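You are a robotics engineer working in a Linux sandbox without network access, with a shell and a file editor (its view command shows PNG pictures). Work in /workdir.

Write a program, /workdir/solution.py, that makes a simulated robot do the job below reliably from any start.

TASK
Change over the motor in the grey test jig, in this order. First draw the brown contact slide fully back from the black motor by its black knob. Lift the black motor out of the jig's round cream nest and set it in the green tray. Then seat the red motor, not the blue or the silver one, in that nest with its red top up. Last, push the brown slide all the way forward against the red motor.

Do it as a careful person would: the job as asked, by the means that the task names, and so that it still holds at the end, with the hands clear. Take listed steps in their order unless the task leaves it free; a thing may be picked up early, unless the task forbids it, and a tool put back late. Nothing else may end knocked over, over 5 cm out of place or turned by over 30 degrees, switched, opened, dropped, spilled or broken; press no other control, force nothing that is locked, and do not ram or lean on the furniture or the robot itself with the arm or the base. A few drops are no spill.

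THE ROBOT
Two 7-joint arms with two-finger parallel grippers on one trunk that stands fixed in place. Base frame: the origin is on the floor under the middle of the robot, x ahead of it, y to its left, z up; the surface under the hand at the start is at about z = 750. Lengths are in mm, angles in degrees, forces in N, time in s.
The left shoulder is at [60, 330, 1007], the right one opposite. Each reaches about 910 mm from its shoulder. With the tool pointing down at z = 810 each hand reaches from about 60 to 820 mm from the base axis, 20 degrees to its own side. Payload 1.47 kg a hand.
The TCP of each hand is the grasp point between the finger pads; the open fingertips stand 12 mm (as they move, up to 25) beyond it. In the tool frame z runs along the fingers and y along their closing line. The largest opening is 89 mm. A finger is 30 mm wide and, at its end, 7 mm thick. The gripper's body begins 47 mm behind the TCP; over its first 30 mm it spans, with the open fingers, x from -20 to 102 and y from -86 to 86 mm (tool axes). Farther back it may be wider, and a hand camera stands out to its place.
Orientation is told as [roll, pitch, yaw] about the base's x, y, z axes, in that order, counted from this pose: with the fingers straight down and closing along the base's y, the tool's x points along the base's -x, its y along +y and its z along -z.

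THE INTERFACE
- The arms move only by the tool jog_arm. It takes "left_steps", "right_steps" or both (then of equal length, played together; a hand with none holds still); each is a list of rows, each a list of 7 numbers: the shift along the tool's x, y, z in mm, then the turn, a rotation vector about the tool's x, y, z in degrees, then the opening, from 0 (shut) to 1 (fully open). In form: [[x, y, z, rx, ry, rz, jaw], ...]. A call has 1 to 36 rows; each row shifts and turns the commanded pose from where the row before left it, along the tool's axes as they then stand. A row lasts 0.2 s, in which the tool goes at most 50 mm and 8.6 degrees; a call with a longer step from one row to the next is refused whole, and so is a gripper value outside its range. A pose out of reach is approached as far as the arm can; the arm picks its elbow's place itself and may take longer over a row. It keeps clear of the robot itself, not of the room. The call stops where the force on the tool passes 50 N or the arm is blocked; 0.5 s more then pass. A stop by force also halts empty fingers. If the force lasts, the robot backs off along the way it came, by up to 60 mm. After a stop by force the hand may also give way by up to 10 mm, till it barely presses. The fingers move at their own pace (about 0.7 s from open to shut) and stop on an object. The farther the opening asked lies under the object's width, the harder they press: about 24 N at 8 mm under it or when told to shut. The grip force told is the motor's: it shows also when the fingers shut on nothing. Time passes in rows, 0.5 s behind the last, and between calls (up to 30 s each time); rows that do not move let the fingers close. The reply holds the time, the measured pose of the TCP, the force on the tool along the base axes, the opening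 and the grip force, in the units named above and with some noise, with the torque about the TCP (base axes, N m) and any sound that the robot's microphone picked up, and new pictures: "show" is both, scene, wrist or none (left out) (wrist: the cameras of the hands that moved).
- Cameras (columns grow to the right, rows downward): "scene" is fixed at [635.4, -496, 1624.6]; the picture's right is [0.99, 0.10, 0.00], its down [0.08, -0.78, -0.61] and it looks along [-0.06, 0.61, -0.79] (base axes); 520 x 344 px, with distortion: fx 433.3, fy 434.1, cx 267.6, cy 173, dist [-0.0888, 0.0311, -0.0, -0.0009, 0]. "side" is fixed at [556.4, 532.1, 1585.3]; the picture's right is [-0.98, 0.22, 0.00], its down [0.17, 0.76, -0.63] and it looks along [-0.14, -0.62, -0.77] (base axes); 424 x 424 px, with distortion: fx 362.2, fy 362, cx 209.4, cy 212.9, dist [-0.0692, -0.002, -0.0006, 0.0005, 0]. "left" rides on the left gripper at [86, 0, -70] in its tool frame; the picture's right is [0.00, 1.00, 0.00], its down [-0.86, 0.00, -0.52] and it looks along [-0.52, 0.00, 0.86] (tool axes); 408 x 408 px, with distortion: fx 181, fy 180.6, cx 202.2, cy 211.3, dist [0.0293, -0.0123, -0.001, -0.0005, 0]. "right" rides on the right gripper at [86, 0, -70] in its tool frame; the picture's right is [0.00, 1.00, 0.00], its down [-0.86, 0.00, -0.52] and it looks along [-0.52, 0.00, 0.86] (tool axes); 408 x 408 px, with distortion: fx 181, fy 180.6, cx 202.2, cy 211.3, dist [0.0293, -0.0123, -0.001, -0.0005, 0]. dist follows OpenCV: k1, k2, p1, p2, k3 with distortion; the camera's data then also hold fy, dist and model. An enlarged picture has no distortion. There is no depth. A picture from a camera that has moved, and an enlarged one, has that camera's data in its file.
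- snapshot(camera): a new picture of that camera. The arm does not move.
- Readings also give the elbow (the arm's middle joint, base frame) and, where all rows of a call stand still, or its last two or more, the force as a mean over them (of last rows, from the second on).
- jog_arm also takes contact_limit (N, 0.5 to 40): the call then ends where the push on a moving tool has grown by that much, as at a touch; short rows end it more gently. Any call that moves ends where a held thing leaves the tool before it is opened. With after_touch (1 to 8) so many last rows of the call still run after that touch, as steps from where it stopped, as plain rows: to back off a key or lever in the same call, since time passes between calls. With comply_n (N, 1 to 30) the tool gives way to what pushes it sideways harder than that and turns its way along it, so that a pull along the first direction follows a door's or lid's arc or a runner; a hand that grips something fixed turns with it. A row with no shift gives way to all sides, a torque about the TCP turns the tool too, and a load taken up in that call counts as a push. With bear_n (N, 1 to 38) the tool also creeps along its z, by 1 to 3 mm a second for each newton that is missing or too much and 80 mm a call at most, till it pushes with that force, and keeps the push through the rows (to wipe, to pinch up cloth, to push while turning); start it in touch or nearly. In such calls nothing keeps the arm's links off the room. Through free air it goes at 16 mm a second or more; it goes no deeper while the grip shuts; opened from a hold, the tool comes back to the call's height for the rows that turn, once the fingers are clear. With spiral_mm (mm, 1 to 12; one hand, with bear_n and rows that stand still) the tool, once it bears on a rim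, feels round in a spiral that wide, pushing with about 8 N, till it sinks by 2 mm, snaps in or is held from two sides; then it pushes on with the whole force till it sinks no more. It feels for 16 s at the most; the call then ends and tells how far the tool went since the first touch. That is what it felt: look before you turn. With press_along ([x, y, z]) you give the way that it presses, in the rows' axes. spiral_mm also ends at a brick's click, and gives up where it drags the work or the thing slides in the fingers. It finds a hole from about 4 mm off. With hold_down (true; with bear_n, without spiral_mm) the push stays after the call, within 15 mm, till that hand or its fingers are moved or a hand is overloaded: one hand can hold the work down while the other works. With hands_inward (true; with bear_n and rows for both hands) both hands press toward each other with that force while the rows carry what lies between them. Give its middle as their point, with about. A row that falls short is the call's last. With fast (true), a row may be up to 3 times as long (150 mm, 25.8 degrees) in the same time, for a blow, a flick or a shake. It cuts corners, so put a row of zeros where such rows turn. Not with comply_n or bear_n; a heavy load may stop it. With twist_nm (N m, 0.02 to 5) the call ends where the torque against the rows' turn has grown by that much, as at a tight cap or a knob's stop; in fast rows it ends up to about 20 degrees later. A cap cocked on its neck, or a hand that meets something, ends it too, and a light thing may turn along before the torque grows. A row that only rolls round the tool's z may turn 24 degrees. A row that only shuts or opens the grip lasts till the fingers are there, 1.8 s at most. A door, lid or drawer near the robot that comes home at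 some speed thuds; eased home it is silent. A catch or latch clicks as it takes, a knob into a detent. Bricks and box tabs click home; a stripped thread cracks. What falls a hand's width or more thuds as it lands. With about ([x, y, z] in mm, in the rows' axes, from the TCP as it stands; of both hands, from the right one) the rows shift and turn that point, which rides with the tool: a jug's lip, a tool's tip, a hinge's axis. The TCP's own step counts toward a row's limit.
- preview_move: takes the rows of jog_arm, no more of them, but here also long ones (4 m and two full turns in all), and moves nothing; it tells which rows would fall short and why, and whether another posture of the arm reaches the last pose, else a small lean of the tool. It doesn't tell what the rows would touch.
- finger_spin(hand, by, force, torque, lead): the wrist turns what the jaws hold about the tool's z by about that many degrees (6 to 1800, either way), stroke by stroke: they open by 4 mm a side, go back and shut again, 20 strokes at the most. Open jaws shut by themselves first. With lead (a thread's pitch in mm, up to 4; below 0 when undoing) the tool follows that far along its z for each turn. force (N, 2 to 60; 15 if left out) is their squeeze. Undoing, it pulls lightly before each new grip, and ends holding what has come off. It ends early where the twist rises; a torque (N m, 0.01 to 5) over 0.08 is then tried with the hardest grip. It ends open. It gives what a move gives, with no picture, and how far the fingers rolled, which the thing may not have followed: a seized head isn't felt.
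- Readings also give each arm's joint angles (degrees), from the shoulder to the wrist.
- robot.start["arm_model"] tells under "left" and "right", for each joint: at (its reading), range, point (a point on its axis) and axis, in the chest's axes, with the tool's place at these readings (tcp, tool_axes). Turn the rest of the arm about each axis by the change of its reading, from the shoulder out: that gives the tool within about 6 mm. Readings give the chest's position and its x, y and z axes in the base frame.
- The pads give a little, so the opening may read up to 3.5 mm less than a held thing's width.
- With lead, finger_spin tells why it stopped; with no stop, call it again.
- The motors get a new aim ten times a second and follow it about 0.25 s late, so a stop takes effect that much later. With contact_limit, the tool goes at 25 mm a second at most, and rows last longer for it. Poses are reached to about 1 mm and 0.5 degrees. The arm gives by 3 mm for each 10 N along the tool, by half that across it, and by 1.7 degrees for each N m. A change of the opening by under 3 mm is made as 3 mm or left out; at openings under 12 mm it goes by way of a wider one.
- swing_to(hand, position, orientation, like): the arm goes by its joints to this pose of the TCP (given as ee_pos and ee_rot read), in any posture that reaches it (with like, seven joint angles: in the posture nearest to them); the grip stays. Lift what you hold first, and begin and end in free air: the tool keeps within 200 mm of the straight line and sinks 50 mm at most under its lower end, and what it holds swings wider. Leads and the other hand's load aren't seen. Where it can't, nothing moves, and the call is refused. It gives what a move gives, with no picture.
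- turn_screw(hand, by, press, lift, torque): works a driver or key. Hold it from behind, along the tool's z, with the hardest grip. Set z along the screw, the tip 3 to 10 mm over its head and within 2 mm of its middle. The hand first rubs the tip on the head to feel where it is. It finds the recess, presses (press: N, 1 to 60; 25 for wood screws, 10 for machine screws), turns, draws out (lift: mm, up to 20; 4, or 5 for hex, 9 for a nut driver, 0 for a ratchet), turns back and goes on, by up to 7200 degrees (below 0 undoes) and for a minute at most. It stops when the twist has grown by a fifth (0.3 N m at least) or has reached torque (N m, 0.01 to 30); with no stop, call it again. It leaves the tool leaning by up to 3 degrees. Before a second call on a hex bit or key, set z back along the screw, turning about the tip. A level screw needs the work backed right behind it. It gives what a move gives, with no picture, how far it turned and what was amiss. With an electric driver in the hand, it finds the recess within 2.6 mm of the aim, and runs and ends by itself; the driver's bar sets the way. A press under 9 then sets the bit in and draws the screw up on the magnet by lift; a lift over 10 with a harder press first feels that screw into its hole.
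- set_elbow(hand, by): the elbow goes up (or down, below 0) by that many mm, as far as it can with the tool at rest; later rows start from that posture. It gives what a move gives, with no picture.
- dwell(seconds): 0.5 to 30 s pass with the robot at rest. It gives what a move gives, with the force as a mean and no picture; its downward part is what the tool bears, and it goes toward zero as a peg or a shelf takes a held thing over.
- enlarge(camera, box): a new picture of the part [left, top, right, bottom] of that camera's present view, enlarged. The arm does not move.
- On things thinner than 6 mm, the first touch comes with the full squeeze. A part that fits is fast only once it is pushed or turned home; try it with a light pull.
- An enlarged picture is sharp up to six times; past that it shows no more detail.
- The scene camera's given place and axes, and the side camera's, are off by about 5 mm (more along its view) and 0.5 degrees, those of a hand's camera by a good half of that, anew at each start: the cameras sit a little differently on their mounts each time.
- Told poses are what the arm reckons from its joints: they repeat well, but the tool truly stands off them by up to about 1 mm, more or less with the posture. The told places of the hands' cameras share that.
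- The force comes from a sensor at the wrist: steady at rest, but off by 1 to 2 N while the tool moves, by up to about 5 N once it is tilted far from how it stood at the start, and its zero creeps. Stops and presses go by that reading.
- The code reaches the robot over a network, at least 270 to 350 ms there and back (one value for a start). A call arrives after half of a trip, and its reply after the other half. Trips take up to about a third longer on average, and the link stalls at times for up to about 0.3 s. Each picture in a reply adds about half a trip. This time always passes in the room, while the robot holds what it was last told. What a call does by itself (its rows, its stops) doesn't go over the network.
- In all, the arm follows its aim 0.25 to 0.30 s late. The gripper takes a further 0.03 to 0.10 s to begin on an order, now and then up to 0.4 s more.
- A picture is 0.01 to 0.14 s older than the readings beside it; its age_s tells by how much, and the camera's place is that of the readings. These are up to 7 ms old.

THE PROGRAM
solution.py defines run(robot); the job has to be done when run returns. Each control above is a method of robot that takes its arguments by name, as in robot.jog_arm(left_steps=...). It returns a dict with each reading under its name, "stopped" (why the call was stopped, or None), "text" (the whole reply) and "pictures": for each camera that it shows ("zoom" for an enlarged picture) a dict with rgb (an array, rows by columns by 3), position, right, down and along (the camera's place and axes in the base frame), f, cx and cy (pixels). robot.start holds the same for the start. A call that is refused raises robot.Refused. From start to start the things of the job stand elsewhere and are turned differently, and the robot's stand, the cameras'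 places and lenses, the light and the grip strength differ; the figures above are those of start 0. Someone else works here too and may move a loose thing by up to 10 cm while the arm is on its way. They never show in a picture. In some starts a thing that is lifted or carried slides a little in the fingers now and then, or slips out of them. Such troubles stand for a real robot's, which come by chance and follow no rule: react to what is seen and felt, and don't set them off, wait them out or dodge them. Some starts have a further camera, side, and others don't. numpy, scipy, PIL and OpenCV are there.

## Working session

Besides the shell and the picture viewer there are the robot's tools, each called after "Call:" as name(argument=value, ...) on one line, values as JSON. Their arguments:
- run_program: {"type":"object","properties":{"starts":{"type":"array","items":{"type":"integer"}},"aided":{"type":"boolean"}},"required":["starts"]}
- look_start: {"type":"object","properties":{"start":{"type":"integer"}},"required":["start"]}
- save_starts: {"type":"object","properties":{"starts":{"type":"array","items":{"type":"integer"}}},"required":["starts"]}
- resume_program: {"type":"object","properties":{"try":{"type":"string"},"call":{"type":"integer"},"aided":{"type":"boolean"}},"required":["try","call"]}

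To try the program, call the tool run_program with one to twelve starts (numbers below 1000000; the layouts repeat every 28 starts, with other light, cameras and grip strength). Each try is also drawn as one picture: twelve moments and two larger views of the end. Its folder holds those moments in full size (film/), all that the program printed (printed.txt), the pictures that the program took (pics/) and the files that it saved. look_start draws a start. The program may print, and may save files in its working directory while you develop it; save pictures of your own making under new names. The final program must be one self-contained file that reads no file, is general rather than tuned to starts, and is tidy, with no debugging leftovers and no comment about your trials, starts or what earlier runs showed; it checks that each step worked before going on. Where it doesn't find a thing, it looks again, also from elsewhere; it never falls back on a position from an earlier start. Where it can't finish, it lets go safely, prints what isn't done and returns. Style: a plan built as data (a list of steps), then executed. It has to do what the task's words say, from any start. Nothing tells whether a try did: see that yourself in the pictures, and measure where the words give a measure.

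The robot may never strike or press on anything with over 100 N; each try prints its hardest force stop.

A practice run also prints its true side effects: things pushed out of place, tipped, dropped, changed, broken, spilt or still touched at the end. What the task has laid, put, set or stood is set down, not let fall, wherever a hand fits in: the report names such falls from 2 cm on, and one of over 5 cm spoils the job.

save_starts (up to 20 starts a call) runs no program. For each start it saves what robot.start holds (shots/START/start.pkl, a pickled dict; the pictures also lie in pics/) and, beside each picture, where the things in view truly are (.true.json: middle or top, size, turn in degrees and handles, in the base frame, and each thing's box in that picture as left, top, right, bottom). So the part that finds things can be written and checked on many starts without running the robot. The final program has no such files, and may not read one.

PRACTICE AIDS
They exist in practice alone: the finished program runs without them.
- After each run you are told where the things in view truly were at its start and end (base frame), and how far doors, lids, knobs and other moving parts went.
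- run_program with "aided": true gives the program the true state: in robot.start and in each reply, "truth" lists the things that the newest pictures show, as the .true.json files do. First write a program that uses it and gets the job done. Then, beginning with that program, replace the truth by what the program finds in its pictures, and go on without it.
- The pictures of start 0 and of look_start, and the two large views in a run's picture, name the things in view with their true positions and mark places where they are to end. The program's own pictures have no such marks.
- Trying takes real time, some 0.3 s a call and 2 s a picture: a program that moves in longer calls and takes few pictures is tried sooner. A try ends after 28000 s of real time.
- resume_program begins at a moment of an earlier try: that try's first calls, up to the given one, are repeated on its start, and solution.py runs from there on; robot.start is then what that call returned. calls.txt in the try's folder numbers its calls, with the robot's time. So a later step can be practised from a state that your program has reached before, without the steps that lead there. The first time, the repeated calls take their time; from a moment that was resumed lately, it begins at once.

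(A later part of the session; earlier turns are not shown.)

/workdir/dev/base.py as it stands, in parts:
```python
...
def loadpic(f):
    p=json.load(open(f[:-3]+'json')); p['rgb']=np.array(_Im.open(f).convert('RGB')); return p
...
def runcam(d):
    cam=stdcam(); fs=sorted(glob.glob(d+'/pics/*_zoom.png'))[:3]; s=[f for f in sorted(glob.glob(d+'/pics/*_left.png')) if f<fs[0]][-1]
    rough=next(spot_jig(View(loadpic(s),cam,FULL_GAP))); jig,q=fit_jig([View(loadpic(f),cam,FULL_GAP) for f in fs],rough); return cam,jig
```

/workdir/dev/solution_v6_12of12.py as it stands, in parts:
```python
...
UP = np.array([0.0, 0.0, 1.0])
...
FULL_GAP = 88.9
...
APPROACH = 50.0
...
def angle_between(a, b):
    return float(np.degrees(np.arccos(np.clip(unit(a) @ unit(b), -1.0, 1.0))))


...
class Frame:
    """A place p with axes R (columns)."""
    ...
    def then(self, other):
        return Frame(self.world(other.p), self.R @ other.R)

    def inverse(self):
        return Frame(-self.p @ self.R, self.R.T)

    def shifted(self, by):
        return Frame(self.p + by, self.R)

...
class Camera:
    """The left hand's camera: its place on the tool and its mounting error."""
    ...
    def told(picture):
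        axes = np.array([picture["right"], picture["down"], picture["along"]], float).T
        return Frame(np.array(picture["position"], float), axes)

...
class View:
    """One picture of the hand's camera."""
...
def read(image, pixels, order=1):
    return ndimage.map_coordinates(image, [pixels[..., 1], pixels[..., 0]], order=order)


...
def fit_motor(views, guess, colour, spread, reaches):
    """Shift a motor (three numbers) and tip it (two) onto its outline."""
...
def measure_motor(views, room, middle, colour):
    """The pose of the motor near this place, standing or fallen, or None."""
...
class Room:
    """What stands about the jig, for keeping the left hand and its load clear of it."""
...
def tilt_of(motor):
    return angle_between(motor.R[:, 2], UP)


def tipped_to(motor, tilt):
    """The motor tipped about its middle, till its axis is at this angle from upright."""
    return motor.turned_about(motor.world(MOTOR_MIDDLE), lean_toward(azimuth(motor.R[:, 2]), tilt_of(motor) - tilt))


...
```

View /tmp/ends.png

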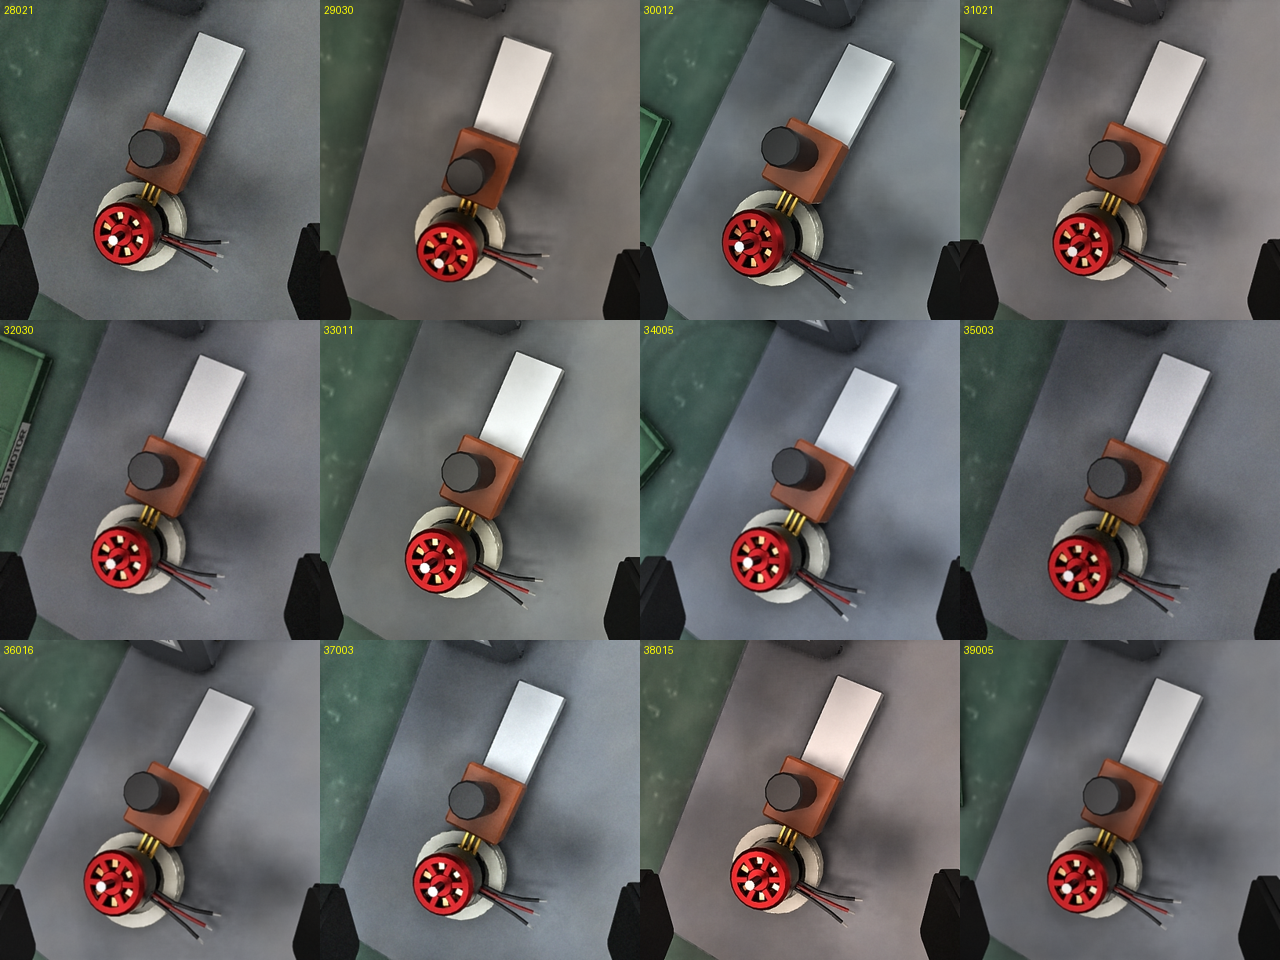

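```bash
cd /workdir && ls runs/033_start32030/pics/*.png | xargs -n1 basename | tr '\n' ' '; cat > /tmp/m.py <<'E'
import glob
from PIL import Image, ImageDraw
z=sorted(glob.glob('runs/033_start32030/pics/*_zoom.png'))
ps=['runs/033_start30012/pics/061_zoom.png',z[9],'runs/033_start31021/pics/123_zoom.png',z[-6]]
W=400
im=Image.new('RGB',(4*W,W))
for i,p in enumerate(ps):
    t=Image.open(p).convert('RGB').resize((W,W))
    ImageDraw.Draw(t).text((4,4),p[9:],fill='yellow')
    im.paste(t,(i*W,0))
im.save('/tmp/inhand.png')
E
python /tmp/m.py
```

```text
000_left.png 000_right.png 000_scene.png 000_side.png 004_left.png 006_zoom.png 009_zoom.png 011_zoom.png 031_zoom.png 034_zoom.png 036_left.png 039_zoom.png 043_zoom.png 046_zoom.png 053_zoom.png 060_zoom.png 061_left.png 070_zoom.png 073_zoom.png 075_zoom.png 078_left.png 080_left.png 083_left.png 085_zoom.png 088_zoom.png 090_zoom.png 095_zoom.png 101_zoom.png 110_zoom.png 112_zoom.png 115_zoom.png 132_zoom.png 135_zoom.png 
```

View /tmp/inhand.png

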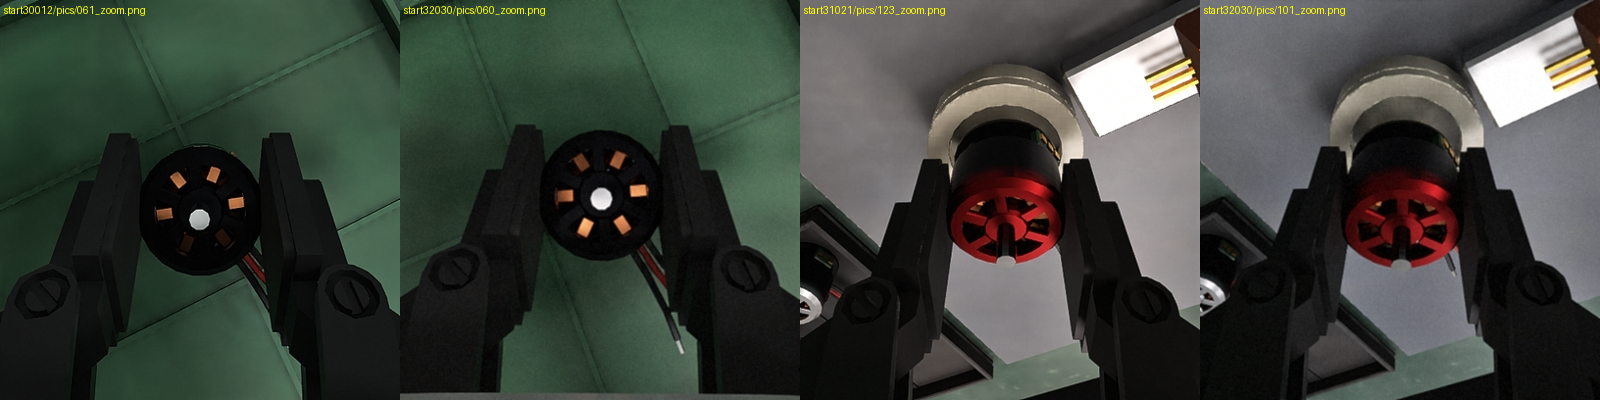

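```bash
cd /workdir && cat dev/base.py; grep -n "def fit_motor" -A32 src/c_find.py; ls -t dev/*.py | head -8; sed -n 1,130p src/a_geom.py
```

```text
import pickle,glob,time,json,sys
for f in 'a_geom b_view c_find d_move e_job'.split(): exec(compile(open(f'/workdir/src/{f}.py').read(),f,'exec'))
exec('\n'.join(open('/workdir/dev/p1.py').read().split("if __name__")[0].split('\n')[2:]))
np.set_printoptions(precision=1,suppress=True,linewidth=200)
def wrap(a): return (a+180)%360-180
def truths(k):
    out=[]
    for f in glob.glob(f'/workdir/shots/{k}/pics/*.true.json'):
        T=json.load(open(f)); out+=T['things'] if isinstance(T,dict) else T
    return out
def desc(t):
    y,l=yaw_and_lean(t.R); return '%s yaw %.0f lean %.0f>%.0f'%(t.p,y,np.linalg.norm(l),azimuth(t.R[:,2]))
def loadk(f):
    d=pickle.load(open(f,'rb')); cam=Camera.__new__(Camera); cam.on_tool=Frame(*d['on_tool'][1:]); cam.error=d['error']; cam.gains=np.ones(3,np.float32)
    def un(x):
        if isinstance(x,tuple) and isinstance(x[0],str) and x[0]=='F': return Frame(*x[1:])
        if isinstance(x,tuple) and isinstance(x[0],str) and x[0]=='Room':
            r=Room.__new__(Room); r.jig=Frame(x[1],x[2]); r.blocks=x[3]; return r
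        return x
    return [View(p,cam,g) for p,g in zip(d['pics'],d['gaps'])],[un(a) for a in d['args']],d['truth']
def mot(m): return 'None' if m is None else '%s tilt %.1f>%.0f lead %.0f'%(m.world(MOTOR_MIDDLE),angle_between(m.R[:,2],UP),azimuth(m.R[:,2]),azimuth(m.R[:,0]))

import re,os
def loadm(f):
    V,a,T=loadk(f)
    if len(a)==2:
        J=np.array(re.search(r'fit_jig .*-> \(<\[(.*?)\]',open(os.path.dirname(f)+'/trace.txt').read())[1].split(),float); a=[Room(level_frame(J,0),36,[]),*a]
    return V,a,T

from PIL import Image as _Im
def loadpic(f):
    p=json.load(open(f[:-3]+'json')); p['rgb']=np.array(_Im.open(f).convert('RGB')); return p
def stdcam():
    cam=Camera.__new__(Camera); d=pickle.load(open(glob.glob('/workdir/runs/030_start311/k01*.pkl')[0],'rb')); cam.on_tool=Frame(*d['on_tool'][1:]); cam.error=np.zeros(6); return cam
def runcam(d):
    cam=stdcam(); fs=sorted(glob.glob(d+'/pics/*_zoom.png'))[:3]; s=[f for f in sorted(glob.glob(d+'/pics/*_left.png')) if f<fs[0]][-1]
    rough=next(spot_jig(View(loadpic(s),cam,FULL_GAP))); jig,q=fit_jig([View(loadpic(f),cam,FULL_GAP) for f in fs],rough); return cam,jig
99:def fit_motor(views, guess, colour, spread, reaches):
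100-    """Shift a motor (three numbers) and tip it (two) onto its outline."""
101-    def placed(x):
102-        return guess.turned_about(guess.world(MOTOR_MIDDLE), guess.R[:, :2] @ x[3:]).shifted(x[:3])
103-
104-    upright = guess.R[2, 2] > 0.97
105-    above = guess.p[2] + STATOR_TOP if upright else -np.inf
106-    numbers, quality = fit_outlines(views, lambda x: motor_parts(placed(x), colour, above), spread, reaches)
107-    return placed(numbers), quality
108-
109-
110-def find_leads(views, motor):
111-    """The motor turned so that its x runs along the red lead, and how plain that lead is."""
112-    angles = np.arange(0.0, 360.0, 1.5)
113-    spokes = np.array([heading(a) for a in angles])[:, None] * np.linspace(23.0, 48.0, 10)[:, None]
114-    points = motor.world(spokes + LEAD_HEIGHT * UP)
115-    red, count = 0.0, 4.0
116-    for view in views:
117-        pixels, scale = view.project(points), view.scale(motor.p)
118-        seen = read(view.free & ~view.cover([motor.world(MOTOR_BODY)], 2.0 * scale), pixels, 0)
119-        wide = ndimage.maximum_filter(view.look("red"), int(1.5 * scale) + 1)
120-        red, count = red + (read(wide, pixels) * seen).sum(1), count + seen.sum(1)
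121-    score = ndimage.gaussian_filter1d(red / count, 1.5, mode="wrap")
122-    return motor.then(level_frame(np.zeros(3), angles[score.argmax()])), float(score.max())
123-
124-
125-def cap_colour(views, motor):
126-    """Which of the four motors this is, by the colour of its edge at either end."""
127-    shares = [(0.3, "black")]
128-    for look, end in product(SPARE_COLOURS, (1.0, -1.0)):
129-        rim = lathe((MOTOR_R - 1.0, end * (MOTOR_TOP / 2 - 1.5))) + MOTOR_MIDDLE
130-        points, normals = motor.world(rim), (rim * [1, 1, 0] / MOTOR_R + end * UP) @ motor.R.T
131-        square_on = 0.5 if look == "silver" else 0.1  # seen aslant, a grey background would pass for silver
dev/solution_v6_12of12.py
dev/ih.py
dev/b0.py
dev/b1.py
dev/h5.py
dev/tr.py
dev/trace.py
dev/p46.py
"""Change over the motor in the test jig.

The right hand works the contact slide by its knob. The left hand looks and
carries the motors; it leans forward for the black one, so that it reaches the
green tray and stays under the shelf. Things are found by colour and measured by
fitting their outlines to the left hand camera's pictures.
Lengths are in mm, angles in degrees, forces in N.
"""
from contextlib import suppress
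from dataclasses import dataclass
from functools import lru_cache
from itertools import groupby, islice, product
from typing import Callable

import cv2
import numpy as np
from scipy import ndimage
from scipy.spatial.transform import Rotation

UP = np.array([0.0, 0.0, 1.0])
BENCH_Z = 750.0

# The left arm.
SHOULDER = np.array([60.0, 330.0, 1007.0])
ARM_LENGTH = 640.0
WRIST_LENGTH = 247.0
WRIST_OFFSET = 76.0
FULL_GAP = 88.9
REST_JOINTS = [15.0, -25.0, 0.0, 135.0, 0.0, 70.0, 0.0]

# Motor: heights count from its foot, along its axis.
MOTOR_R = 17.3
STATOR_TOP = 9.0
CAP_FOOT = 26.0
CAP_EDGE = 28.5
MOTOR_TOP = 30.0
SHAFT_TOP = 40.0
LEAD_HEIGHT = 6.5
LEAD_REACH = 55.0
SPARE_COLOURS = ("red", "blue", "silver")

# Jig: the origin is the middle of the nest's floor, y is the slide's way forward.
BENCH_LEVEL = -47.0
DECK_LEVEL = -12.0
RING_TOP = 5.0
RING_R = 28.0
NEST_R = 20.0
SLIDE_TRAVEL = 36.0
KNOB_Y = -52.0
KNOB_R = 8.7
KNOB_TOP = 53.2
BLOCK_TOP = 21.0
BLOCK_Y = -49.5
DECK = (-155.0, 85.0, -230.0, 90.0, DECK_LEVEL)      # x from, x to, y from, y to, top
RAIL = (-15.0, 15.0, -128.0, -29.0, 3.0)
DISPLAY = (18.0, 84.0, -222.0, -130.0, 88.0)
DIAL = (-105.0, -160.0, 36.0, 18.0)                  # x, y, radius, top
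CABLE = np.array([[90, -142, -36], [165, -130, -25], [181, -114, 18], [194, -54, 205],
                  [203, -26, 365]], float)
CABLE_R = 25.0                                       # with a margin
SPARE_SPOT = np.array([-88.0, 10.0, DECK_LEVEL])     # free deck, to take a new grip on

# The bench about the jig: goods are stacked to both sides, and a shelf with spare leads hangs over the back.
LOW_STOCK = [(-900.0, 900.0, -900.0, -330.0, 60.0), (-900.0, 900.0, 285.0, 900.0, 60.0)]
KEEP_OUT = np.array([[[195, -900, 385], [900, 900, 900]], [[215, 285, -50], [900, 900, 260]],
                     [[185, -900, 100], [260, -210, 400]]], float)  # shelf, tall stack, leads: two corners each

# Green tray: half sizes, and heights over the bench.
TRAY_HALF = np.array([97.0, 92.0])
TRAY_WALL = 4.0
TRAY_FLOOR = 4.0
TRAY_RIM = 14.0

# Where to look: from places in the base frame, then at places in the jig's frame.
SURVEY_PLACES = [(540.0, 0.0, 980.0), (480.0, -110.0, 1000.0), (520.0, 160.0, 1000.0), (400.0, 30.0, 1000.0)]
JIG_VIEWS = [((15, -20, 95), 0.0, 0.0), ((0, -5, 100), 70.0, 20.0), ((-20, 0, 100), 140.0, 40.0)]  # yaw, lean
TRAY_SEARCH = [(x, y, BENCH_LEVEL) for x, y in ((250, 60), (280, -10), (250, 170), (120, 190))]
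MOTOR_SEARCH = [(x, y, DECK_LEVEL) for x, y in ((-90, 170), (0, 0), (200, 60), (80, 190), (-220, 60), (-80, -130))]
VIEW_SHARES = {1: [0.5], 2: [0.3, 0.7], 3: [0.0, 0.5, 1.0]}  # where pictures are taken in a roll of the hand

# Handling.
TRAVEL_MARGIN = 25.0
VIEW_MARGIN = 15.0
CARRY_MARGIN = 10.0
APPROACH = 50.0
FINGER_ROOM = 7.5
SQUEEZE = 20.0
KNOB_OPENING = 38.0
KNOB_SQUEEZE = 5.0
OVERRUN = 8.0
SLIDE_PUSHES = [(12.0, 1.0), (25.0, 3.5), (40.0, 0.0)]  # a force, and how near the stop it has to get
UPRIGHT = 12.0
GRIPS_IN_A_ROW = 4
NEST_PROBES = [(0, 0), (3, 0), (-3, 0), (0, 3), (0, -3), (6, 0), (-6, 0), (0, 0)]  # along and across the pads

# Grips across a motor's can: the fingers' angle to its axis, the TCP's height and set-back, and a cost.
SIDE_GRIPS = [(0, 35.0, 0.0, 0), (0, 35.0, 7.0, 40), (20, 36.5, 4.0, 60), (20, 36.5, -3.0, 100),
              (40, 37.0, 7.0, 50), (40, 37.0, -3.0, 130), (35, 34.0, 14.7, 200), (35, 38.0, 15.2, 300),
              (55, 31.5, 17.0, 200), (55, 36.0, 17.5, 300), (70, 31.0, 18.0, 160), (90, 26.0, 14.0, 120),
              (110, 21.0, 18.0, 160), (125, 17.5, 18.5, 200), (145, 15.0, 16.2, 220)]
LOW_GRIP_COST = 25.0   # for each millimetre that the fingers reach down among tray rims and leads
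END_GRIP_COST = 260.0
ASKEW_GRIP_COST = 700.0
STAND_ON_DECK_COST = 600.0
LAY_ON_DECK_COST = 1200.0
PINCH_COST = 2000.0    # where the fingers would shut on the motor's leads or on a rim


class Failed(Exception):
    """A step could not be done."""


class FellShort(Failed):
    """A hand did not get where it was sent."""


# ---------------------------------------------------------------- geometry

def unit(v):
    return np.asarray(v, float) / np.linalg.norm(v)


def heading(angle):
    """The level direction at this angle from the base's x."""
    return np.array([np.cos(np.radians(angle)), np.sin(np.radians(angle)), 0.0])


def azimuth(v):
    return float(np.degrees(np.arctan2(v[1], v[0])))
```

```bash
cd /workdir && cat src/b_view.py
```

```text
# ---------------------------------------------------------------- pictures

class Camera:
    """The left hand's camera: its place on the tool and its mounting error."""

    def __init__(self, picture, tool):
        self.on_tool = tool.inverse().then(self.told(picture))
        self.error = np.zeros(6)

    @staticmethod
    def told(picture):
        axes = np.array([picture["right"], picture["down"], picture["along"]], float).T
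        return Frame(np.array(picture["position"], float), axes)

    def mount(self):
        return Frame(self.error[:3], turned(self.error[3:]))


def ramp(value, low, high):
    return np.clip((value - low) / (high - low), 0.0, 1.0)


# How much a pixel looks like each thing, from about 0 to about 1.
LOOKS = {
    "black": lambda r, g, b: np.exp(-np.maximum(g, b) / 70.0),
    "grey": lambda r, g, b: np.exp(-r / 110.0),
    "red": lambda r, g, b: ramp((r - g - 2.0 * np.maximum(g - b, 0.0)) / (r + 25.0), 0.05, 0.55),
    "blue": lambda r, g, b: ramp((b - np.maximum(r, g)) / (b + 25.0), 0.05, 0.45),
    "silver": lambda r, g, b: ramp(np.minimum(r, b), 50.0, 170.0),
    "brown": lambda r, g, b: ramp((r - b) / (r + 25.0), 0.0, 0.55),
    "cream": lambda r, g, b: 0.7 * np.log(r + g + 20.0) + 4.0 * (np.minimum(r, g) - b) / (g + 25.0),
    "green": lambda r, g, b: ramp((g - 0.35 * r - 0.65 * b) / (g + 8.0), 0.1, 0.4),
}


class View:
    """One picture of the hand's camera."""

    def __init__(self, picture, camera, gap):
        self.camera, self.told = camera, Camera.told(picture)
        self.rgb = cv2.GaussianBlur(np.asarray(picture["rgb"], np.float32), (0, 0), 0.8)
        self.f = np.array([picture["f"], picture.get("fy", picture["f"])])
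        self.centre = np.array([picture["cx"], picture["cy"]])
        self.dist = np.asarray(picture.get("dist", np.zeros(5)), float)
        self.looks = {}
        tool = self.told.then(camera.on_tool.inverse())
        self.free = 1 - self.cover([tool.world(part.reshape(-1, 3)) for part in hand_parts(gap)[:5]],
                                   0.035 * self.f[0])

    @property
    def eye(self):
        return self.told.then(self.camera.mount())

    def project(self, points):
        q = self.eye.local(points)
        depth = np.maximum(q[..., 2], 1.0)
        x, y = q[..., 0] / depth, q[..., 1] / depth
        k1, k2, p1, p2, k3 = self.dist
        r2 = np.minimum(x * x + y * y, 3.0)
        k = 1.0 + r2 * (k1 + r2 * (k2 + r2 * k3))
        return np.stack([x * k + 2 * p1 * x * y + p2 * (r2 + 2 * x * x),
                         y * k + 2 * p2 * x * y + p1 * (r2 + 2 * y * y)], -1) * self.f + self.centre

    def scale(self, point):
        """Pixels to the millimetre at a point."""
        return self.f[0] / max(self.eye.local(point)[2], 1.0)

    def look(self, name):
        if name not in self.looks:
            self.looks[name] = LOOKS[name](*np.moveaxis(self.rgb, -1, 0)).astype(np.float32)
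        return self.looks[name]

    def cover(self, shapes, margin):
        """1 where these convex shapes are, with a margin in pixels."""
        mask = np.zeros(self.rgb.shape[:2], np.uint8)
        for shape in shapes:
            hull = cv2.convexHull(np.clip(self.project(shape), -9000, 9000).round().astype(np.int32))
            cv2.fillConvexPoly(mask, hull, 1)
            cv2.polylines(mask, [hull], True, 1, 2 * int(margin) + 1)
        return mask

    def sample(self, name, points):
        """A look's value at points in the room, and whether each of them is in sight."""
        pixels = self.project(points)
        return read(self.look(name), pixels), read(self.free, pixels, 0) > 0


def read(image, pixels, order=1):
    return ndimage.map_coordinates(image, [pixels[..., 1], pixels[..., 0]], order=order)


def plan_grid(centre, half, step):
    """A level square of points about a centre."""
    ticks = np.arange(-half, half + step / 2, step)
    x, y = np.meshgrid(ticks, ticks, indexing="ij")
    return np.stack([x, y, np.zeros_like(x)], -1) + centre


# ---------------------------------------------------------------- outline fitting

@dataclass
class Part:
    """A convex shape in the room. With no look it only hides the parts listed before it.

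    Its outline counts only above a height, and, if it is facing some way, only from that side.
    """
    points: np.ndarray
    look: str = None
    above: float = -np.inf
    facing: np.ndarray = None

    def shows_in(self, view):
        return self.facing is None or angle_between(self.facing, view.eye.p - self.points.mean(0)) < 92.0


@dataclass
class Edges:
    """Picture edges found along a part's outline; mix makes outline points of the part's points."""
    view: View
    part: int
    mix: np.ndarray
    normals: np.ndarray
    pixels: np.ndarray
    scale: float
    searched: int

    def misses(self, parts):
        at = self.view.project(self.mix @ parts[self.part].points)
        return ((at - self.pixels) * self.normals).sum(1) / self.scale


def outline(view, points, count):
    """Evenly spaced points on a convex shape's outline, as mixes of its own, and the outward normals there."""
    pixels = view.project(points)
    hull = cv2.convexHull(pixels.astype(np.float32), returnPoints=False).ravel()
    after = np.roll(hull, -1)
    sides = pixels[after] - pixels[hull]
    lengths = np.linalg.norm(sides, axis=1) + 1e-9
    ends = np.cumsum(lengths)
    along = (np.arange(count) + 0.5) / count * ends[-1]
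    side = np.searchsorted(ends, along)
    share = (ends[side] - along) / lengths[side]
    mix = np.zeros((count, len(pixels)))
    mix[np.arange(count), hull[side]] = share
    mix[np.arange(count), after[side]] += 1.0 - share
    normals = sides[side][:, ::-1] * [1.0, -1.0] / lengths[side, None]
    return mix, normals * np.sign(((mix @ pixels - pixels.mean(0)) * normals).sum(1))[:, None]


class EdgeMap:
    """A view's edges of one look, for trying an outline at many places at once."""

    def __init__(self, view, look, origin, places):
        scale = view.scale(origin)
        rise = np.gradient(cv2.GaussianBlur(view.look(look), (0, 0), scale), 1.0 / scale)
        fall = -(rise[1] + 1j * rise[0]) * view.free
        self.view, self.size = view, np.array(fall.shape[::-1])
        self.fall = np.pad(fall / (np.abs(fall) + 0.03), [(n, n) for n in fall.shape]).astype(np.complex64).ravel()
        self.shifts = self.index(np.clip(view.project(places) - view.project(origin), -self.size, self.size))

    def index(self, pixels):
        return pixels.round().astype(int) @ [1, 3 * self.size[0]]

    def support(self, points):
        """How well the edges bear out a shape's outline, with the origin moved to each place."""
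        mix, normals = outline(self.view, points, 32)
        at = self.index(np.clip(self.view.project(mix @ points), 0, self.size - 1) + self.size)
        along = self.fall[self.shifts[:, None] + at] * (normals @ [1.0, -1j]).astype(np.complex64)
        return np.maximum(along.real - np.abs(along.imag), 0.0).mean(1)


def find_edges(view, parts, index, reach, count=64):
    """Search across a part's outline, reach mm either way, for where its look ends."""
    part = parts[index]
    mix, normals = outline(view, part.points, count)
    points = mix @ part.points
    at, scale = view.project(points), view.scale(part.points.mean(0))
    free = view.free & ~view.cover([p.points for p in parts[index + 1:] if p.shows_in(view)], 1.0 + scale)
    seen = (read(free, at, 0) > 0) & (points[:, 2] > part.above) & part.shows_in(view)
    span = np.clip(reach * scale, 2.0, 60.0)
    offsets = np.linspace(-span, span, 2 * int(4 * span) + 1)
    probes = at[:, None] + offsets[:, None] * normals[:, None]
    inner, outer = probes - 1.2 * normals[:, None], probes + 1.2 * normals[:, None]
    fall = read(view.look(part.look), inner) - read(view.look(part.look), outer)
    fall *= read(view.free, inner, 0) * read(view.free, outer, 0)
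    best = (fall * (1.0 - 0.5 * (offsets / span) ** 2)).argmax(1)
    found = seen & (fall[np.arange(count), best] > 0.06)
    return Edges(view, index, mix[found], normals[found], probes[np.arange(count), best][found],
                 scale, int(seen.sum()))


def fit_outlines(views, model, spread, reaches):
    """Adjust the numbers of model(numbers), from zero, till its parts' outlines lie on edges.

    spread tells how far each number may be expected to move. Returns the numbers
    and the share of the outlines that the pictures bear out.
    """
    spread = np.asarray(spread, float)
    numbers = np.zeros(len(spread))

    def misses(trial):
        shapes = model(trial)
        return np.concatenate([e.misses(shapes) for e in edges])

    for reach in reaches:
        parts = model(numbers)
        edges = [find_edges(view, parts, i, reach) for view in views
                 for i, part in enumerate(parts) if part.look]
        miss = misses(numbers)
        slopes = np.stack([misses(numbers + nudge) - miss for nudge in np.diag(spread) / 100], 1) * 100
        slack, change = reach / 4, np.zeros(len(spread))
        for width in (3.0, 2.0, 1.0, 1.0):
            weight = 0.25 / (slack ** 2 + ((miss + slopes @ change) / width) ** 2)
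            change = -np.linalg.solve(slopes.T * weight @ slopes + np.eye(len(spread)),
                                      slopes.T @ (weight * miss) + numbers / spread)
        numbers = numbers + change * spread
    parts = model(numbers)
    hits = sum((np.abs(e.misses(parts)) < max(0.8, 1.5 / e.scale)).sum() for e in edges)
    return numbers, hits / max(sum(e.searched for e in edges), 16 * len(views))
```

```bash
cd /workdir && cat dev/ih.py; grep -n "def measure_motor" -A28 src/c_find.py; grep -n "def motor_parts" -A14 src/*.py; cat dev/b0.py; ls runs | tail -40 | tr '\n' ' '
```

```text
exec(open('/workdir/dev/base.py').read())
from PIL import Image,ImageDraw
ims=[]
for r in sys.argv[1:]:
  for d in sorted(glob.glob('/workdir/runs/'+r)):
    for f in sorted(glob.glob(d+'/pics/*_zoom.png')):
        p=json.load(open(f[:-3]+'json')); im=Image.open(f)
        if p['f']/im.size[0]<1.1: ims.append((f[-22:],im))
n=len(ims); W=Image.new('RGB',(1500,300*((n+4)//5)))
for i,(f,im) in enumerate(ims):
    s=im.size[0]; im=im.crop((s*.15,s*.15,s*.85,s*.85)).resize((300,300)).point(lambda v:255*(v/255)**.6); ImageDraw.Draw(im).text((2,2),f,fill='yellow'); W.paste(im,(i%5*300,i//5*300))
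W.save('/workdir/pics/ih.png'); print(n)
190:def measure_motor(views, room, middle, colour):
191-    """The pose of the motor near this place, standing or fallen, or None."""
192-    motor, quality = fit_motor(views, motor_at(middle, UP), colour, [8, 8, 5, 6, 6], (10, 7, 4, 2, 1.5, 1.5))
193-    motor, lead = find_leads(views, motor)
194-    if quality > 0.8 and lead > 0.35 and cap_colour(views, motor) == colour:
195-        return motor
196-    best, best_score = None, 0.72
197-    for guess in likely_poses(views, room, middle, colour)[:20]:
198-        motor, quality = fit_motor(views, guess, colour, [4, 4, 4, 12, 12], (4, 3, 2, 1.5, 1.5))
199-        motor, lead = find_leads(views, motor)
200-        score = quality + 0.4 * lead
201-        if score > best_score and quality > 0.58 and lead > 0.1 and cap_colour(views, motor) == colour:
202-            best, best_score = motor, score
203-    return best
204-
205-
206-def measure_tray(view):
207-    """The green tray's place on the bench, or None."""
208-    step = 4.0
209-    grid = plan_grid(view.eye.p * [1, 1, 0] + (BENCH_Z + TRAY_RIM) * UP, 440.0, step)
210-    green, seen = view.sample("green", grid)
211-    threshold = (np.median(green[seen]) + ring_mean(green * seen, np.ones_like(seen), step, 30.0)[0].max()) / 2
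212-    votes = (np.sign(green - threshold) * seen).astype(np.float32)
213-    cells = plan_grid(0.0, 160.0, step)
214-    best_score, rough = 0.0, None
215-    for yaw in range(0, 180, 5):
216-        beyond = (np.abs(level_frame(np.zeros(3), yaw).local(cells)[..., :2]) - TRAY_HALF).max(-1)
217-        pattern = np.where(beyond < 0.0, 1.0, np.where(beyond < 16.0, -1.0, 0.0)).astype(np.float32)
218-        scores = cv2.filter2D(votes, -1, pattern / np.abs(pattern).sum(), borderType=cv2.BORDER_CONSTANT)
src/c_find.py:52:def motor_parts(motor, colour, above=-np.inf):
src/c_find.py-53-    """A motor's parts; with no colour it only hides other things."""
src/c_find.py-54-    parts = [Part(motor.world(MOTOR_BODY), colour and "black", above)]
src/c_find.py-55-    if colour == "red":
src/c_find.py-56-        parts.append(Part(motor.world(MOTOR_CAP), "red", facing=motor.R[:, 2]))
src/c_find.py-57-    return parts
src/c_find.py-58-
src/c_find.py-59-
src/c_find.py-60-def jig_parts(jig, drawn):
src/c_find.py-61-    """The ring, and the slide drawn back by so much."""
src/c_find.py-62-    slide = jig.shifted(-drawn * jig.R[:, 1])
src/c_find.py-63-    return [Part(jig.world(RING), "cream", jig.p[2]), Part(slide.world(PINS)),
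src/c_find.py-64-            Part(slide.world(BLOCK), "brown"), Part(slide.world(KNOB), "grey")]
src/c_find.py-65-
src/c_find.py-66-
BLIND=False
028_start312 028_start313 028_start7063 029_start310 029_start311 029_start312 029_start313 030_start200 030_start203 030_start311 030_start312 030_start319 030_start340 031_start11200 031_start12043 031_start13164 031_start14005 031_start15128 031_start16252 031_start17093 031_start18214 031_start19335 031_start20176 031_start21298 031_start22139 032_start17093 032_start19335 032_start310 033_start28021 033_start29030 033_start30012 033_start31021 033_start32030 033_start33011 033_start34005 033_start35003 033_start36016 033_start37003 033_start38015 033_start39005 
```

```bash
cd /workdir && cat > dev/p47.py <<'E'
exec(open('/workdir/dev/base.py').read())
def cases(d):
    cam,jig=runcam(d)
    fs=sorted(glob.glob(d+'/pics/*.png')); fs=[f for f in fs if '/000_' not in f]
    calls=[l.split()[-1] for l in open(d+'/calls.txt') if l.split() and l.split()[0].isdigit()]
    idx=[i for i,c in enumerate(calls) if c in('enlarge','snapshot')]
    assert len(idx)==len(fs),(len(idx),len(fs))
    for k,i in enumerate(idx):
        if k and 'preview_move' in calls[idx[k-1]:i] and calls[i]=='enlarge' and k+1<len(idx) and calls[idx[k+1]]=='enlarge' and idx[k+1]-i<=6 and all('zoom' in f for f in fs[k-3:k]):
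            tool=lambda f: Camera.told(loadpic(f)).then(cam.on_tool.inverse())
            pick=tool(fs[k]); pick=pick.shifted(APPROACH*pick.R[:,2])
            V=[View(loadpic(f),cam,FULL_GAP) for f in fs[k-3:k]]
            room=Room(jig,36,[],None)
            for colour in('black','red'):
                mid=np.r_[pick.p[:2]+ (5*pick.R[:2,2]),pick.p[2]-20]
                m=measure_motor(V,room,mid,colour)
                if m: break
            if not m: continue
            if tilt_of(m)<5: m=tipped_to(m,0)
            held=pick.inverse().then(m); held=Frame(held.p*[1,0,1],held.R)
            yield fs[k+1],colour,View(loadpic(fs[k+1]),cam,33),tool(fs[k+1]).then(held)
if __name__=='__main__':
  for d in sorted(glob.glob('/workdir/runs/'+sys.argv[1])):
    for f,colour,v,m in cases(d):
        s=f[-24:]+' '+colour.ljust(5)
        for sl in(0,5,10):
            g=m.shifted(-sl*UP); seen,q=fit_motor([v],g,colour,[3,3,1,1,1],(6,3,1.5)); s+=' | %.2f %s'%(q,seen.p-m.p)
        seen,q=fit_motor([v],m,colour,[2,2,6,5,5],(8,6,3,1.5,1.5)); s+=' || %.2f %s tilt %.1f'%(q,seen.p-m.p,angle_between(seen.R[:,2],m.R[:,2]))
        print(s)
E
python dev/p47.py '033_*'; python dev/p47.py '032_*'
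```

```text
t28021/pics/061_zoom.png black | 0.97 [ 0.7 -0.5 -1.4] | 1.00 [ 0.4 -0.2 -4.1] | 0.52 [-0.2  0.3 -8.7] || 1.00 [ 0.4 -0.3 -3.1] tilt 0.3
t28021/pics/104_zoom.png red   | 0.79 [ 1.8 -1.3  0.4] | 0.48 [-0.7  0.1 -4.6] | 0.53 [ -3.6   1.4 -10. ] || 0.86 [-0.6 -0.  -1. ] tilt 4.3
t29030/pics/058_zoom.png black | 1.00 [-0.8  0.2  0.8] | 0.52 [-1.4  0.9 -3.8] | 0.26 [-1.3  3.7 -9.5] || 0.96 [-0.8  0.2  1.7] tilt 0.5
t29030/pics/100_zoom.png red   | 0.79 [ 0.3 -0.9  1. ] | 0.68 [-2.5  1.3 -5.1] | 0.56 [-5.8  3.  -9.7] || 0.86 [-0.7  0.1  1.3] tilt 4.2
t30012/pics/061_zoom.png black | 0.50 [ 0.3 -1.5 -1.2] | 0.97 [ 0.  -0.2 -6. ] | 0.97 [-0.5  0.2 -8.7] || 0.96 [ 0.3 -0.2 -6.6] tilt 0.9
t30012/pics/136_zoom.png red   | 0.90 [ 1.5 -1.4  0.7] | 0.47 [-1.5  0.3 -4.7] | 0.62 [-4.4  2.2 -9.9] || 0.86 [-0.4  0.2 -0.4] tilt 4.2
t31021/pics/061_zoom.png black | 1.00 [-1.   0.5  0.5] | 0.52 [-1.9  1.  -3.7] | 0.47 [-0.7  0.3 -9.8] || 1.00 [-0.5  0.3  1.2] tilt 0.9
t31021/pics/123_zoom.png red   | 0.86 [ 5.8 -3.6 -1.4] | 0.86 [ 2.6 -1.8 -4.6] | 0.60 [-0.4 -0.  -9.5] || 0.90 [-0.1 -0.3 -6.2] tilt 3.9
t32030/pics/060_zoom.png black | 1.00 [ 0.6 -0.5 -0. ] | 0.97 [ 0.1 -0.1 -3.5] | 0.44 [-1.3  0.8 -9.7] || 1.00 [ 0.3 -0.3 -0.2] tilt 0.8
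t32030/pics/101_zoom.png red   | 0.89 [ 0.8 -0.9  0.7] | 0.47 [-2.4  0.4 -4.6] | 0.59 [ -4.8   2.4 -10. ] || 0.86 [-0.3  0.1  0.2] tilt 3.0
t33011/pics/059_zoom.png black | 0.97 [ 1.5 -0.7  0.3] | 0.53 [ 0.8 -0.2 -3.5] | 0.45 [-0.9  0.7 -9.9] || 0.97 [ 0.8 -0.4  0.3] tilt 1.7
t33011/pics/103_zoom.png red   | 0.87 [ 0.5 -0.9  1.1] | 0.50 [-1.8  1.2 -5.1] | 0.62 [-4.8  2.9 -9.9] || 0.90 [-0.6  0.2  0.8] tilt 4.1
t34005/pics/060_zoom.png black | 0.97 [-0.7 -0.   0.9] | 0.48 [-1.1  0.6 -3.9] | 0.50 [ -0.2  -0.5 -10. ] || 0.93 [-0.4 -0.1  1.9] tilt 0.4
t34005/pics/107_zoom.png red   | 0.83 [ 0.1 -0.6  1.1] | 0.52 [-2.6  0.8 -5.2] | 0.59 [-5.8  2.4 -9.9] || 0.86 [-0.7  0.   1.3] tilt 3.6
t35003/pics/058_zoom.png black | 0.97 [-0.5  0.3  0.5] | 0.77 [-1.3  0.6 -3.4] | 0.47 [ -0.2   0.4 -10. ] || 0.97 [-0.3  0.   0.9] tilt 0.7
t35003/pics/099_zoom.png red   | 0.76 [ 0.8 -0.8  0.4] | 0.59 [-2.4  2.3 -3.4] | 0.59 [ -4.9   2.5 -10.1] || 0.87 [-0.3  0.2 -0.1] tilt 3.0
t36016/pics/058_zoom.png black | 0.93 [-0.2 -0.1 -0. ] | 0.97 [-0.7  0.4 -3.5] | 0.27 [-0.5  1.5 -9.1] || 0.97 [-0.1 -0.1  0. ] tilt 0.2
t36016/pics/123_zoom.png red   | 0.86 [ 1.  -3.2  0.2] | 0.50 [-0.6 -0.2 -4.6] | 0.60 [ -1.7   2.5 -10. ] || 0.86 [-0.2  0.6 -2.1] tilt 4.6
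t37003/pics/059_zoom.png black | 0.83 [ 0.2 -0.6 -1.4] | 1.00 [-0.2  0.  -5.1] | 0.97 [-0.8  0.2 -8.5] || 0.96 [ 0.2 -0.1 -4.8] tilt 0.9
t37003/pics/101_zoom.png red   | 0.83 [ 1.2 -1.4  0.7] | 0.47 [-1.4  0.8 -5. ] | 0.66 [ -4.6   2.2 -10. ] || 0.90 [-0.6  0.1 -0. ] tilt 4.3
t38015/pics/059_zoom.png black | 0.93 [ 1.9 -0.5  0.8] | 0.43 [ 1.  -0.2 -4. ] | 0.45 [ -0.5   0.4 -10. ] || 0.96 [ 1.1 -0.3  1.5] tilt 2.2
t38015/pics/102_zoom.png red   | 0.86 [ 1.8 -1.2  0.8] | 0.57 [-0.5  1.2 -4.8] | 0.72 [ -3.4   2.3 -10.1] || 0.89 [-0.6  0.  -0.3] tilt 5.0
t39005/pics/062_zoom.png black | 0.96 [-0.3  0.1  1. ] | 0.38 [-0.8  1.  -3.9] | 0.50 [ 0.3 -0.1 -9.8] || 0.96 [-0.1  0.1  2.2] tilt 0.3
t39005/pics/103_zoom.png red   | 0.90 [-0.3 -0.3  1.2] | 0.60 [-2.7  1.6 -5.2] | 0.69 [-5.9  3.4 -9.7] || 0.90 [-0.9 -0.   1.7] tilt 3.7
t17093/pics/061_zoom.png black | 0.52 [-0.1 -0.1  0. ] | 0.55 [-0.2 -0.3 -4.8] | 0.50 [ -0.1  -0.3 -10. ] || 0.89 [ 0.3 -0.1 13.1] tilt 6.0
t17093/pics/096_zoom.png black | 0.97 [ 0.6 -0.3  0.2] | 0.77 [ 0.1  0.2 -3.7] | 0.35 [-0.3  2.  -9.3] || 0.97 [ 0.3 -0.2  0.2] tilt 0.8
t17093/pics/156_zoom.png red   | 0.10 [-4.  -0.4  0.1] | 0.14 [-0.8 -3.6 -5.1] | 0.11 [ -2.4  -2.8 -10. ] || 0.10 [-1.2  0.3  4. ] tilt 3.6
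t19335/pics/124_zoom.png black | 0.69 [ 0.6 -0.1 -0.2] | 0.39 [ 1.8  1.3 -5.4] | 1.00 [  1.7   0.1 -11.4] || 1.00 [  1.3  -0.4 -14.4] tilt 0.9
t19335/pics/183_zoom.png red   | 0.26 [0.2 2.6 0.1] | 0.33 [ 0.8  2.4 -4.9] | 0.42 [ -1.2  -2.  -10. ] || 0.44 [0.6 1.4 5.2] tilt 2.7
t19335/pics/196_zoom.png red   | 0.79 [0.6 0.4 1. ] | 0.58 [-2.6  0.4 -5.2] | 0.59 [-5.8  2.3 -9.8] || 0.89 [-0.4  0.5  1.2] tilt 4.1
art310/pics/061_zoom.png black | 0.46 [-1.   0.9 -0.1] | 0.45 [-0.9  0.8 -4.9] | 0.47 [ -0.7   0.8 -10. ] || 0.50 [-1.   0.9 -0.4] tilt 0.3
art310/pics/093_zoom.png black | 0.50 [-3.3  0.4 -0.9] | 0.93 [-3.4  1.9 -6. ] | 0.90 [-3.8  2.4 -9.3] || 0.43 [-0.8  0.6  2.5] tilt 1.1
art310/pics/181_zoom.png black | 0.96 [-1.7  1.  -0.3] | 0.96 [-2.   1.3 -3.8] | 0.68 [-2.   0.9 -9.1] || 0.96 [-1.2  0.8 -0.3] tilt 1.3
art310/pics/233_zoom.png red   | 0.19 [ 0.8 -0.1 -0.1] | 0.38 [ 1.5 -0.1 -5. ] | 0.38 [-0.5  1.5 -9.9] || 0.37 [0.4 1.3 3.9] tilt 6.8
art310/pics/245_zoom.png red   | 0.86 [ 0.2 -0.5  0.9] | 0.57 [-2.6  0.9 -5. ] | 0.58 [-5.6  2.6 -9.8] || 0.89 [-0.4  0.3  1. ] tilt 3.1
```

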